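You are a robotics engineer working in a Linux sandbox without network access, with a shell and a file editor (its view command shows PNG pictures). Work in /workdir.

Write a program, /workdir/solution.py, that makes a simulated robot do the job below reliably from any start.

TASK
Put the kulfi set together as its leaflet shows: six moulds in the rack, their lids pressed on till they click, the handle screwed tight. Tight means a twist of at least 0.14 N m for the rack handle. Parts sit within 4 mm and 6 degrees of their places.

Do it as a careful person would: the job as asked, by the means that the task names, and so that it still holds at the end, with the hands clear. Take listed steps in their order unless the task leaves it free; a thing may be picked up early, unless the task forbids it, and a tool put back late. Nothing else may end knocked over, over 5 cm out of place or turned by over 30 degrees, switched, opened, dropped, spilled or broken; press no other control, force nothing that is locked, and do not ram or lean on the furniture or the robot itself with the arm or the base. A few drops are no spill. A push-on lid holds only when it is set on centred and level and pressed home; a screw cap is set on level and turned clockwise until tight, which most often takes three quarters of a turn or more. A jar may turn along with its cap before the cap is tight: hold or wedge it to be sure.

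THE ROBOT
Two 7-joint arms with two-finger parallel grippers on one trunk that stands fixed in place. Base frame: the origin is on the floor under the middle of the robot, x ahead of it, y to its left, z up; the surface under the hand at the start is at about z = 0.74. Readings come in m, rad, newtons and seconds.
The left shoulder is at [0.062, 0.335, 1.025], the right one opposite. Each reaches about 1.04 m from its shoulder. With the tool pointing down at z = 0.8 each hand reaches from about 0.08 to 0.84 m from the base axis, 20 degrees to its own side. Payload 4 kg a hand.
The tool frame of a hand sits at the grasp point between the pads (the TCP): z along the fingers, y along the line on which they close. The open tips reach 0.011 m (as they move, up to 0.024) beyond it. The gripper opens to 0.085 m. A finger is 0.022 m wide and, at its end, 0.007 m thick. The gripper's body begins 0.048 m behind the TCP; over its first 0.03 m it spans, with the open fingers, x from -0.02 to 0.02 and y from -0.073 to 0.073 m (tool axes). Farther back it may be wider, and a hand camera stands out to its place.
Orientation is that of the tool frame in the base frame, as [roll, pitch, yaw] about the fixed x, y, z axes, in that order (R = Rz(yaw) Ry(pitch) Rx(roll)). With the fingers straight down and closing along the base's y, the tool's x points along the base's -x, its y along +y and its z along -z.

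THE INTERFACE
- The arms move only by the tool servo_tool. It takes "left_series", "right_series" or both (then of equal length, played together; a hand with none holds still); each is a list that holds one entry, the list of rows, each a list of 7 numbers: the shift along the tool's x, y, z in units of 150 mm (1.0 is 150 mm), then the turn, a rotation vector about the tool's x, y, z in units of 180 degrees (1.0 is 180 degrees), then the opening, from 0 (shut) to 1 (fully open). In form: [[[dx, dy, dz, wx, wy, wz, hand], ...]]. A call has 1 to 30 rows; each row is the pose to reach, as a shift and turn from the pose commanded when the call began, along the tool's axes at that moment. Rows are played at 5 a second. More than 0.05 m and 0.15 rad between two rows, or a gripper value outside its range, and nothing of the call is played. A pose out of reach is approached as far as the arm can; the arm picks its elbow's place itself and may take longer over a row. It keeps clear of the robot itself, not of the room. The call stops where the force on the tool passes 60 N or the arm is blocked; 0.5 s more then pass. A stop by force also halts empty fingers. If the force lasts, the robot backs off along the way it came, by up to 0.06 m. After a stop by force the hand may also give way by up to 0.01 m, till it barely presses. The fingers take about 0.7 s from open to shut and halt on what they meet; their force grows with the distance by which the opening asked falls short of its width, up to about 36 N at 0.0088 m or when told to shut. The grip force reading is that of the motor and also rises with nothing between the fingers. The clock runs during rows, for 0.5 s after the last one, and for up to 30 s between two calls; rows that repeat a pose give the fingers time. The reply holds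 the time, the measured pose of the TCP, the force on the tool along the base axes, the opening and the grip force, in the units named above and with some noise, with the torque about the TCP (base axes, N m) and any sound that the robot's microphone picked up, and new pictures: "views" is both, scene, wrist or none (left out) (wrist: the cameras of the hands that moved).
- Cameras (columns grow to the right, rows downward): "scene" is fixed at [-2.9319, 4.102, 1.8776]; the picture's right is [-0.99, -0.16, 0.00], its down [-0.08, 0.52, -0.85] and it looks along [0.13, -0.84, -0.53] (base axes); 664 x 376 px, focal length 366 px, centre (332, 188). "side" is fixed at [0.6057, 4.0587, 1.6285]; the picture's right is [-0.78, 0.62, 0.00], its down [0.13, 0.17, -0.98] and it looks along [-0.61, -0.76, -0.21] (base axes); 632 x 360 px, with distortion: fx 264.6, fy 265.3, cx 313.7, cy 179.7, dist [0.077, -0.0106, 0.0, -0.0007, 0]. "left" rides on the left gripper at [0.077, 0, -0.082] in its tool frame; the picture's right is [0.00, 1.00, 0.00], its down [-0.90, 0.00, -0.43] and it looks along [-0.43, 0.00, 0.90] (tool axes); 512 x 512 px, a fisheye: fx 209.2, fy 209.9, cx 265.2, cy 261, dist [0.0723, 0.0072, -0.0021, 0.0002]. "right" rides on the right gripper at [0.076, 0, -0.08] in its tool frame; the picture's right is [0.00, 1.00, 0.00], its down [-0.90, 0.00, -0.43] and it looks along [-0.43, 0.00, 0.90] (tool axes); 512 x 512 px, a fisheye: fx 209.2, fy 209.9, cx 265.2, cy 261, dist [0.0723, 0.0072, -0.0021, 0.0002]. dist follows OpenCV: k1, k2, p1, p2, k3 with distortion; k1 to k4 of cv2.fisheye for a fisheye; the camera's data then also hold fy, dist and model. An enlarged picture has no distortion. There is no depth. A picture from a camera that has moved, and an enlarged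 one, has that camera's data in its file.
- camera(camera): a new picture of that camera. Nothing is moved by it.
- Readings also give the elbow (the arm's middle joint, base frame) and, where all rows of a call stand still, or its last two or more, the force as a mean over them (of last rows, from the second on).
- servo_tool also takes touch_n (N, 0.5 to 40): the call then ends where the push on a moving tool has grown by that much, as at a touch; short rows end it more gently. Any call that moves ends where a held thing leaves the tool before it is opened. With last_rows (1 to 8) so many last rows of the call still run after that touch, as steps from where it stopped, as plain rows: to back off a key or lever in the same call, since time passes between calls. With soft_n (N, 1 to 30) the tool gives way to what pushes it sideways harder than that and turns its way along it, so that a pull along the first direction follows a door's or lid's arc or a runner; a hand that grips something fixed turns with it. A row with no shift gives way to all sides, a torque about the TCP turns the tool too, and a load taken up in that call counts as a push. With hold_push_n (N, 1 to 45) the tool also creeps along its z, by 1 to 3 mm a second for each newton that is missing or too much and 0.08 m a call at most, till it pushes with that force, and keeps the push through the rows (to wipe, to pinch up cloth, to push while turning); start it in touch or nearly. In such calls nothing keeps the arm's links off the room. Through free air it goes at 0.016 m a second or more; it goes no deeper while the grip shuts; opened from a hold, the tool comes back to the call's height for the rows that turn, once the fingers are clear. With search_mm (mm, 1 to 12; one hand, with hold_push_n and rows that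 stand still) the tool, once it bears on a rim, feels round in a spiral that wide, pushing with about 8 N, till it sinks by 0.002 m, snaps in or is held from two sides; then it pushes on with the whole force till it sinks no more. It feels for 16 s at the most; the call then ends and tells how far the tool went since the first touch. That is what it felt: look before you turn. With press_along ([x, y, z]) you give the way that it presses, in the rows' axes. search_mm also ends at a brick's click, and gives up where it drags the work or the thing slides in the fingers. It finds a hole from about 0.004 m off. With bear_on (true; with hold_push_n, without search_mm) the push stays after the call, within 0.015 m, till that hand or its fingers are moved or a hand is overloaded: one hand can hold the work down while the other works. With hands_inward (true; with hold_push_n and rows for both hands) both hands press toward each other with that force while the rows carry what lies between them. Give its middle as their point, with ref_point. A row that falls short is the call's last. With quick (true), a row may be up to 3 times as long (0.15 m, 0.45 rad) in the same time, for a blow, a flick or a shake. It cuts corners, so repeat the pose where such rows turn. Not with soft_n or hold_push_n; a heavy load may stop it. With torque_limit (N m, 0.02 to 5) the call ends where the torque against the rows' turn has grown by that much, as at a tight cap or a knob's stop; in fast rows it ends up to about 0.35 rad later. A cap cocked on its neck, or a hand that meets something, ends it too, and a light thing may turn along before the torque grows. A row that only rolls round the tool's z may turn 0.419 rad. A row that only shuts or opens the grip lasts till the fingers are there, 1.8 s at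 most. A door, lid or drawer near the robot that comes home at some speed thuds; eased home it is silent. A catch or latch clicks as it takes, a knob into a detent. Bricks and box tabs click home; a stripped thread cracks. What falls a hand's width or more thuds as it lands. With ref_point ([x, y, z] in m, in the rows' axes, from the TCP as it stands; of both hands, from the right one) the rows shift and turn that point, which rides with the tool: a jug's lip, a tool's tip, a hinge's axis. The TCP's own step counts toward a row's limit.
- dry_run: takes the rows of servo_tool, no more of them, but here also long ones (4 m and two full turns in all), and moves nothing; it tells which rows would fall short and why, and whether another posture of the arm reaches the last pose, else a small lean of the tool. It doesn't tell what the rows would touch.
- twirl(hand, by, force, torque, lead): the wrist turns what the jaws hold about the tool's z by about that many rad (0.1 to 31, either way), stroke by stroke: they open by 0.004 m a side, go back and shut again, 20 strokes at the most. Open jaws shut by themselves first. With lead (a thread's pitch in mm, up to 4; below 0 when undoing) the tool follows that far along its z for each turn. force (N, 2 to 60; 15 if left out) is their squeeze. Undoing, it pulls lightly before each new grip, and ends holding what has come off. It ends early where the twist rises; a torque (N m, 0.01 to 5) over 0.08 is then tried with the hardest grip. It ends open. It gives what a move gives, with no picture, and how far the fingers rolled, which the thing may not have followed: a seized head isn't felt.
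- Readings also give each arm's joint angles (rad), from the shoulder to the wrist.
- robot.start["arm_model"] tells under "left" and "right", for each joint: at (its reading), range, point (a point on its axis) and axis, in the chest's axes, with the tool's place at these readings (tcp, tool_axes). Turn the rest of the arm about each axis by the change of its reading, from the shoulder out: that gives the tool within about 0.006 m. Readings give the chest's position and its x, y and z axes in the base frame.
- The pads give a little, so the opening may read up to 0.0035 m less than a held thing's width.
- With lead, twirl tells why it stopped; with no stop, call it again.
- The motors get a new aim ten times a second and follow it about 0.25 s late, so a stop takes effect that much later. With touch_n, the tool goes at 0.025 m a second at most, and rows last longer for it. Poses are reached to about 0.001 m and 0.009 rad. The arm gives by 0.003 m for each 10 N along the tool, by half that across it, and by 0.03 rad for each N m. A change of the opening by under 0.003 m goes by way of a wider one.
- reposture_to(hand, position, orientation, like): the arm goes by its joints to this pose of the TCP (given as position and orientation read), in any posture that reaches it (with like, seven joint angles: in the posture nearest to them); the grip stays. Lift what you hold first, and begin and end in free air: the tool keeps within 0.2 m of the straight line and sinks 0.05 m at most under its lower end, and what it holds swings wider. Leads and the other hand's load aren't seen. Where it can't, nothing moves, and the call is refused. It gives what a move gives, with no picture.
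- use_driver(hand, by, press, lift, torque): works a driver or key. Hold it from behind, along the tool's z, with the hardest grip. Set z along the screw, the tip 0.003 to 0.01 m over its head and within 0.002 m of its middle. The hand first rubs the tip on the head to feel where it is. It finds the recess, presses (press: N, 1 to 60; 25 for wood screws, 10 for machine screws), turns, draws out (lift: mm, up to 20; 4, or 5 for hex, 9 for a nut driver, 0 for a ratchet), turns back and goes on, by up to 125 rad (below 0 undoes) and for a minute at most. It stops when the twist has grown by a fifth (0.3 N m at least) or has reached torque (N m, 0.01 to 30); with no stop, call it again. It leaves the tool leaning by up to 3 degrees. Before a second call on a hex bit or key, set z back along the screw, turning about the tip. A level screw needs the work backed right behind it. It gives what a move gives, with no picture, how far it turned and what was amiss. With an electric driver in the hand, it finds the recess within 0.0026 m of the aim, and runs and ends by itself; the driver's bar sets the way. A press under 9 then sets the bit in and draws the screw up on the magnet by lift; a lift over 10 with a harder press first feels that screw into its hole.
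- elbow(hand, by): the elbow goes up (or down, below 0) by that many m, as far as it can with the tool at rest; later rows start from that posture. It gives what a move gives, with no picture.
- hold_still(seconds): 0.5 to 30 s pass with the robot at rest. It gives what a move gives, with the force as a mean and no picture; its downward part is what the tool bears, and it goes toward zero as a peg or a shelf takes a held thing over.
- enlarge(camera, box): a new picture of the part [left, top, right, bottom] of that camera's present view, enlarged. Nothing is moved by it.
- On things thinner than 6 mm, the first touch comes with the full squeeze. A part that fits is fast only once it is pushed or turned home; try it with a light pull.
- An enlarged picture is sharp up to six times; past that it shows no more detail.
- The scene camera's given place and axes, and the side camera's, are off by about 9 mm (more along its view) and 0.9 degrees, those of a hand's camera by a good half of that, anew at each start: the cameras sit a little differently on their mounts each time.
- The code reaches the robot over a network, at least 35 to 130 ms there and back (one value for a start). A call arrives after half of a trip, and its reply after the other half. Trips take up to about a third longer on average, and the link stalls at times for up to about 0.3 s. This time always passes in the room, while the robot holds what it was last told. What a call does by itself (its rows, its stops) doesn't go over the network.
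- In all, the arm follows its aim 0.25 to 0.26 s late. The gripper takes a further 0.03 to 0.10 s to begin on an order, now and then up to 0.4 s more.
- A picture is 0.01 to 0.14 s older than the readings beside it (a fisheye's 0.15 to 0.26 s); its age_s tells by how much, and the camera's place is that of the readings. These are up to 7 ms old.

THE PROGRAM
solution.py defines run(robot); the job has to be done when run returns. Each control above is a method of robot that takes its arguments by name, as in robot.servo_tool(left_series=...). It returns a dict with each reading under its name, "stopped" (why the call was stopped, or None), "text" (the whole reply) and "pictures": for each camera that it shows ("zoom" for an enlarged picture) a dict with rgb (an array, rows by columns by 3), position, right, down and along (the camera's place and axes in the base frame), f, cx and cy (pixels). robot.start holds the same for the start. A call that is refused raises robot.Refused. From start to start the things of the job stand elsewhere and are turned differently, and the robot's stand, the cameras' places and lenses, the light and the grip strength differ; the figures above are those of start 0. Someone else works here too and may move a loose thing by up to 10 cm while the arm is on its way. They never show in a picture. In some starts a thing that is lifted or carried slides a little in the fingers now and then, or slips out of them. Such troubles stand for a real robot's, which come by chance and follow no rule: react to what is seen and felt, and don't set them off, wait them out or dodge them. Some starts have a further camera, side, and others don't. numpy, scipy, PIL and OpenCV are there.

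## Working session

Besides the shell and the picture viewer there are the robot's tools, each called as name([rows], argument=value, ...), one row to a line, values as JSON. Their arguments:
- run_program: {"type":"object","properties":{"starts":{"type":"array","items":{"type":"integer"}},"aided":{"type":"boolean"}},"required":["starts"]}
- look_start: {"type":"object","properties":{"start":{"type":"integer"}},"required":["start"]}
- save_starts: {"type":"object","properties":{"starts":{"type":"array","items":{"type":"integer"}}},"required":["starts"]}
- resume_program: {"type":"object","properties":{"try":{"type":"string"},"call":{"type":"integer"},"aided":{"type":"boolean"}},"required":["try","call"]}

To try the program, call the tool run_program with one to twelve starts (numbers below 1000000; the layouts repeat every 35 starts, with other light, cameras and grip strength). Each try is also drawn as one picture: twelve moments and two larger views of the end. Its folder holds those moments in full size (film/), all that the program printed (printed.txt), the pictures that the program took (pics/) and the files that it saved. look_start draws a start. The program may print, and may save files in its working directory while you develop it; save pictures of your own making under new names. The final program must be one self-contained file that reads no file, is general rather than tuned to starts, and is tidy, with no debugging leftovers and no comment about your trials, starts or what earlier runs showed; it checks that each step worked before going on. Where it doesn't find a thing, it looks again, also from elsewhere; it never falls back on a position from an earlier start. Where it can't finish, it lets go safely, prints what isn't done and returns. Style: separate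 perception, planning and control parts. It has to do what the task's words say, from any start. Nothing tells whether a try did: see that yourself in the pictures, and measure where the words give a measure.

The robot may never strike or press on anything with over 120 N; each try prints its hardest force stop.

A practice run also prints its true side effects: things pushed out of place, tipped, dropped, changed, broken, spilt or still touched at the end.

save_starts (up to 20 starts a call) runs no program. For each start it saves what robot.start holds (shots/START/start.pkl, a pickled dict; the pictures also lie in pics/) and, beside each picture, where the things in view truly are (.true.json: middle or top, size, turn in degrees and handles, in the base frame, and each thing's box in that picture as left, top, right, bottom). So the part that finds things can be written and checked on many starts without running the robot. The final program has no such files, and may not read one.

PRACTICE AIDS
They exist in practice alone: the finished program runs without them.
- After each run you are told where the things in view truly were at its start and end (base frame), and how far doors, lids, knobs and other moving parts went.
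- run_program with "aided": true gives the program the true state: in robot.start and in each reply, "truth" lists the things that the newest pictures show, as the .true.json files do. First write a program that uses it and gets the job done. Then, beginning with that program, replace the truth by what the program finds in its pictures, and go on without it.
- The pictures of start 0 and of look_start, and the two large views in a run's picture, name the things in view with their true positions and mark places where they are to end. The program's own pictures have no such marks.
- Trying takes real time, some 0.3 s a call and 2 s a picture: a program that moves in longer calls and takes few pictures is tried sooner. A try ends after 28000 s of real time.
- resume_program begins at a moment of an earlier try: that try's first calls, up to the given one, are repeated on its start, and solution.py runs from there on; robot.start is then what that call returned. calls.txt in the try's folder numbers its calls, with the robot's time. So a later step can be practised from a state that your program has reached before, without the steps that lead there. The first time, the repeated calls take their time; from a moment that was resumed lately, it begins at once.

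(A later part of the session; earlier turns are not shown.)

View /workdir/dev/slips.png

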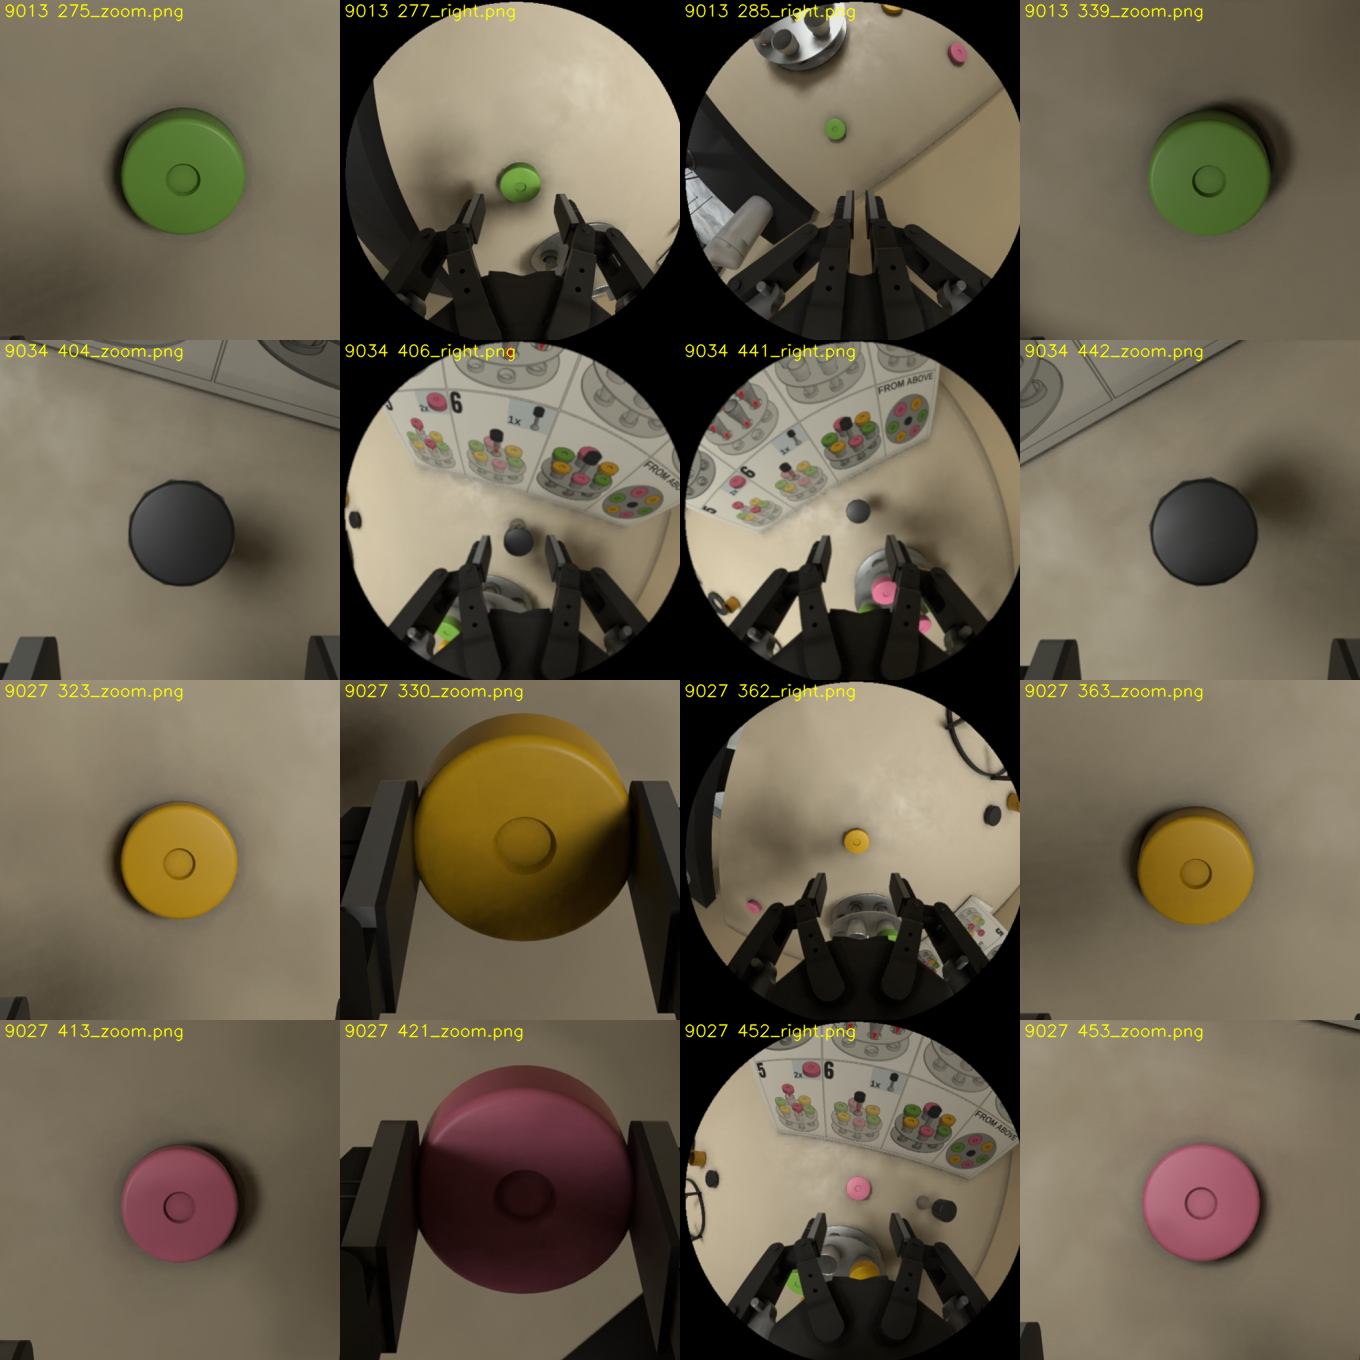

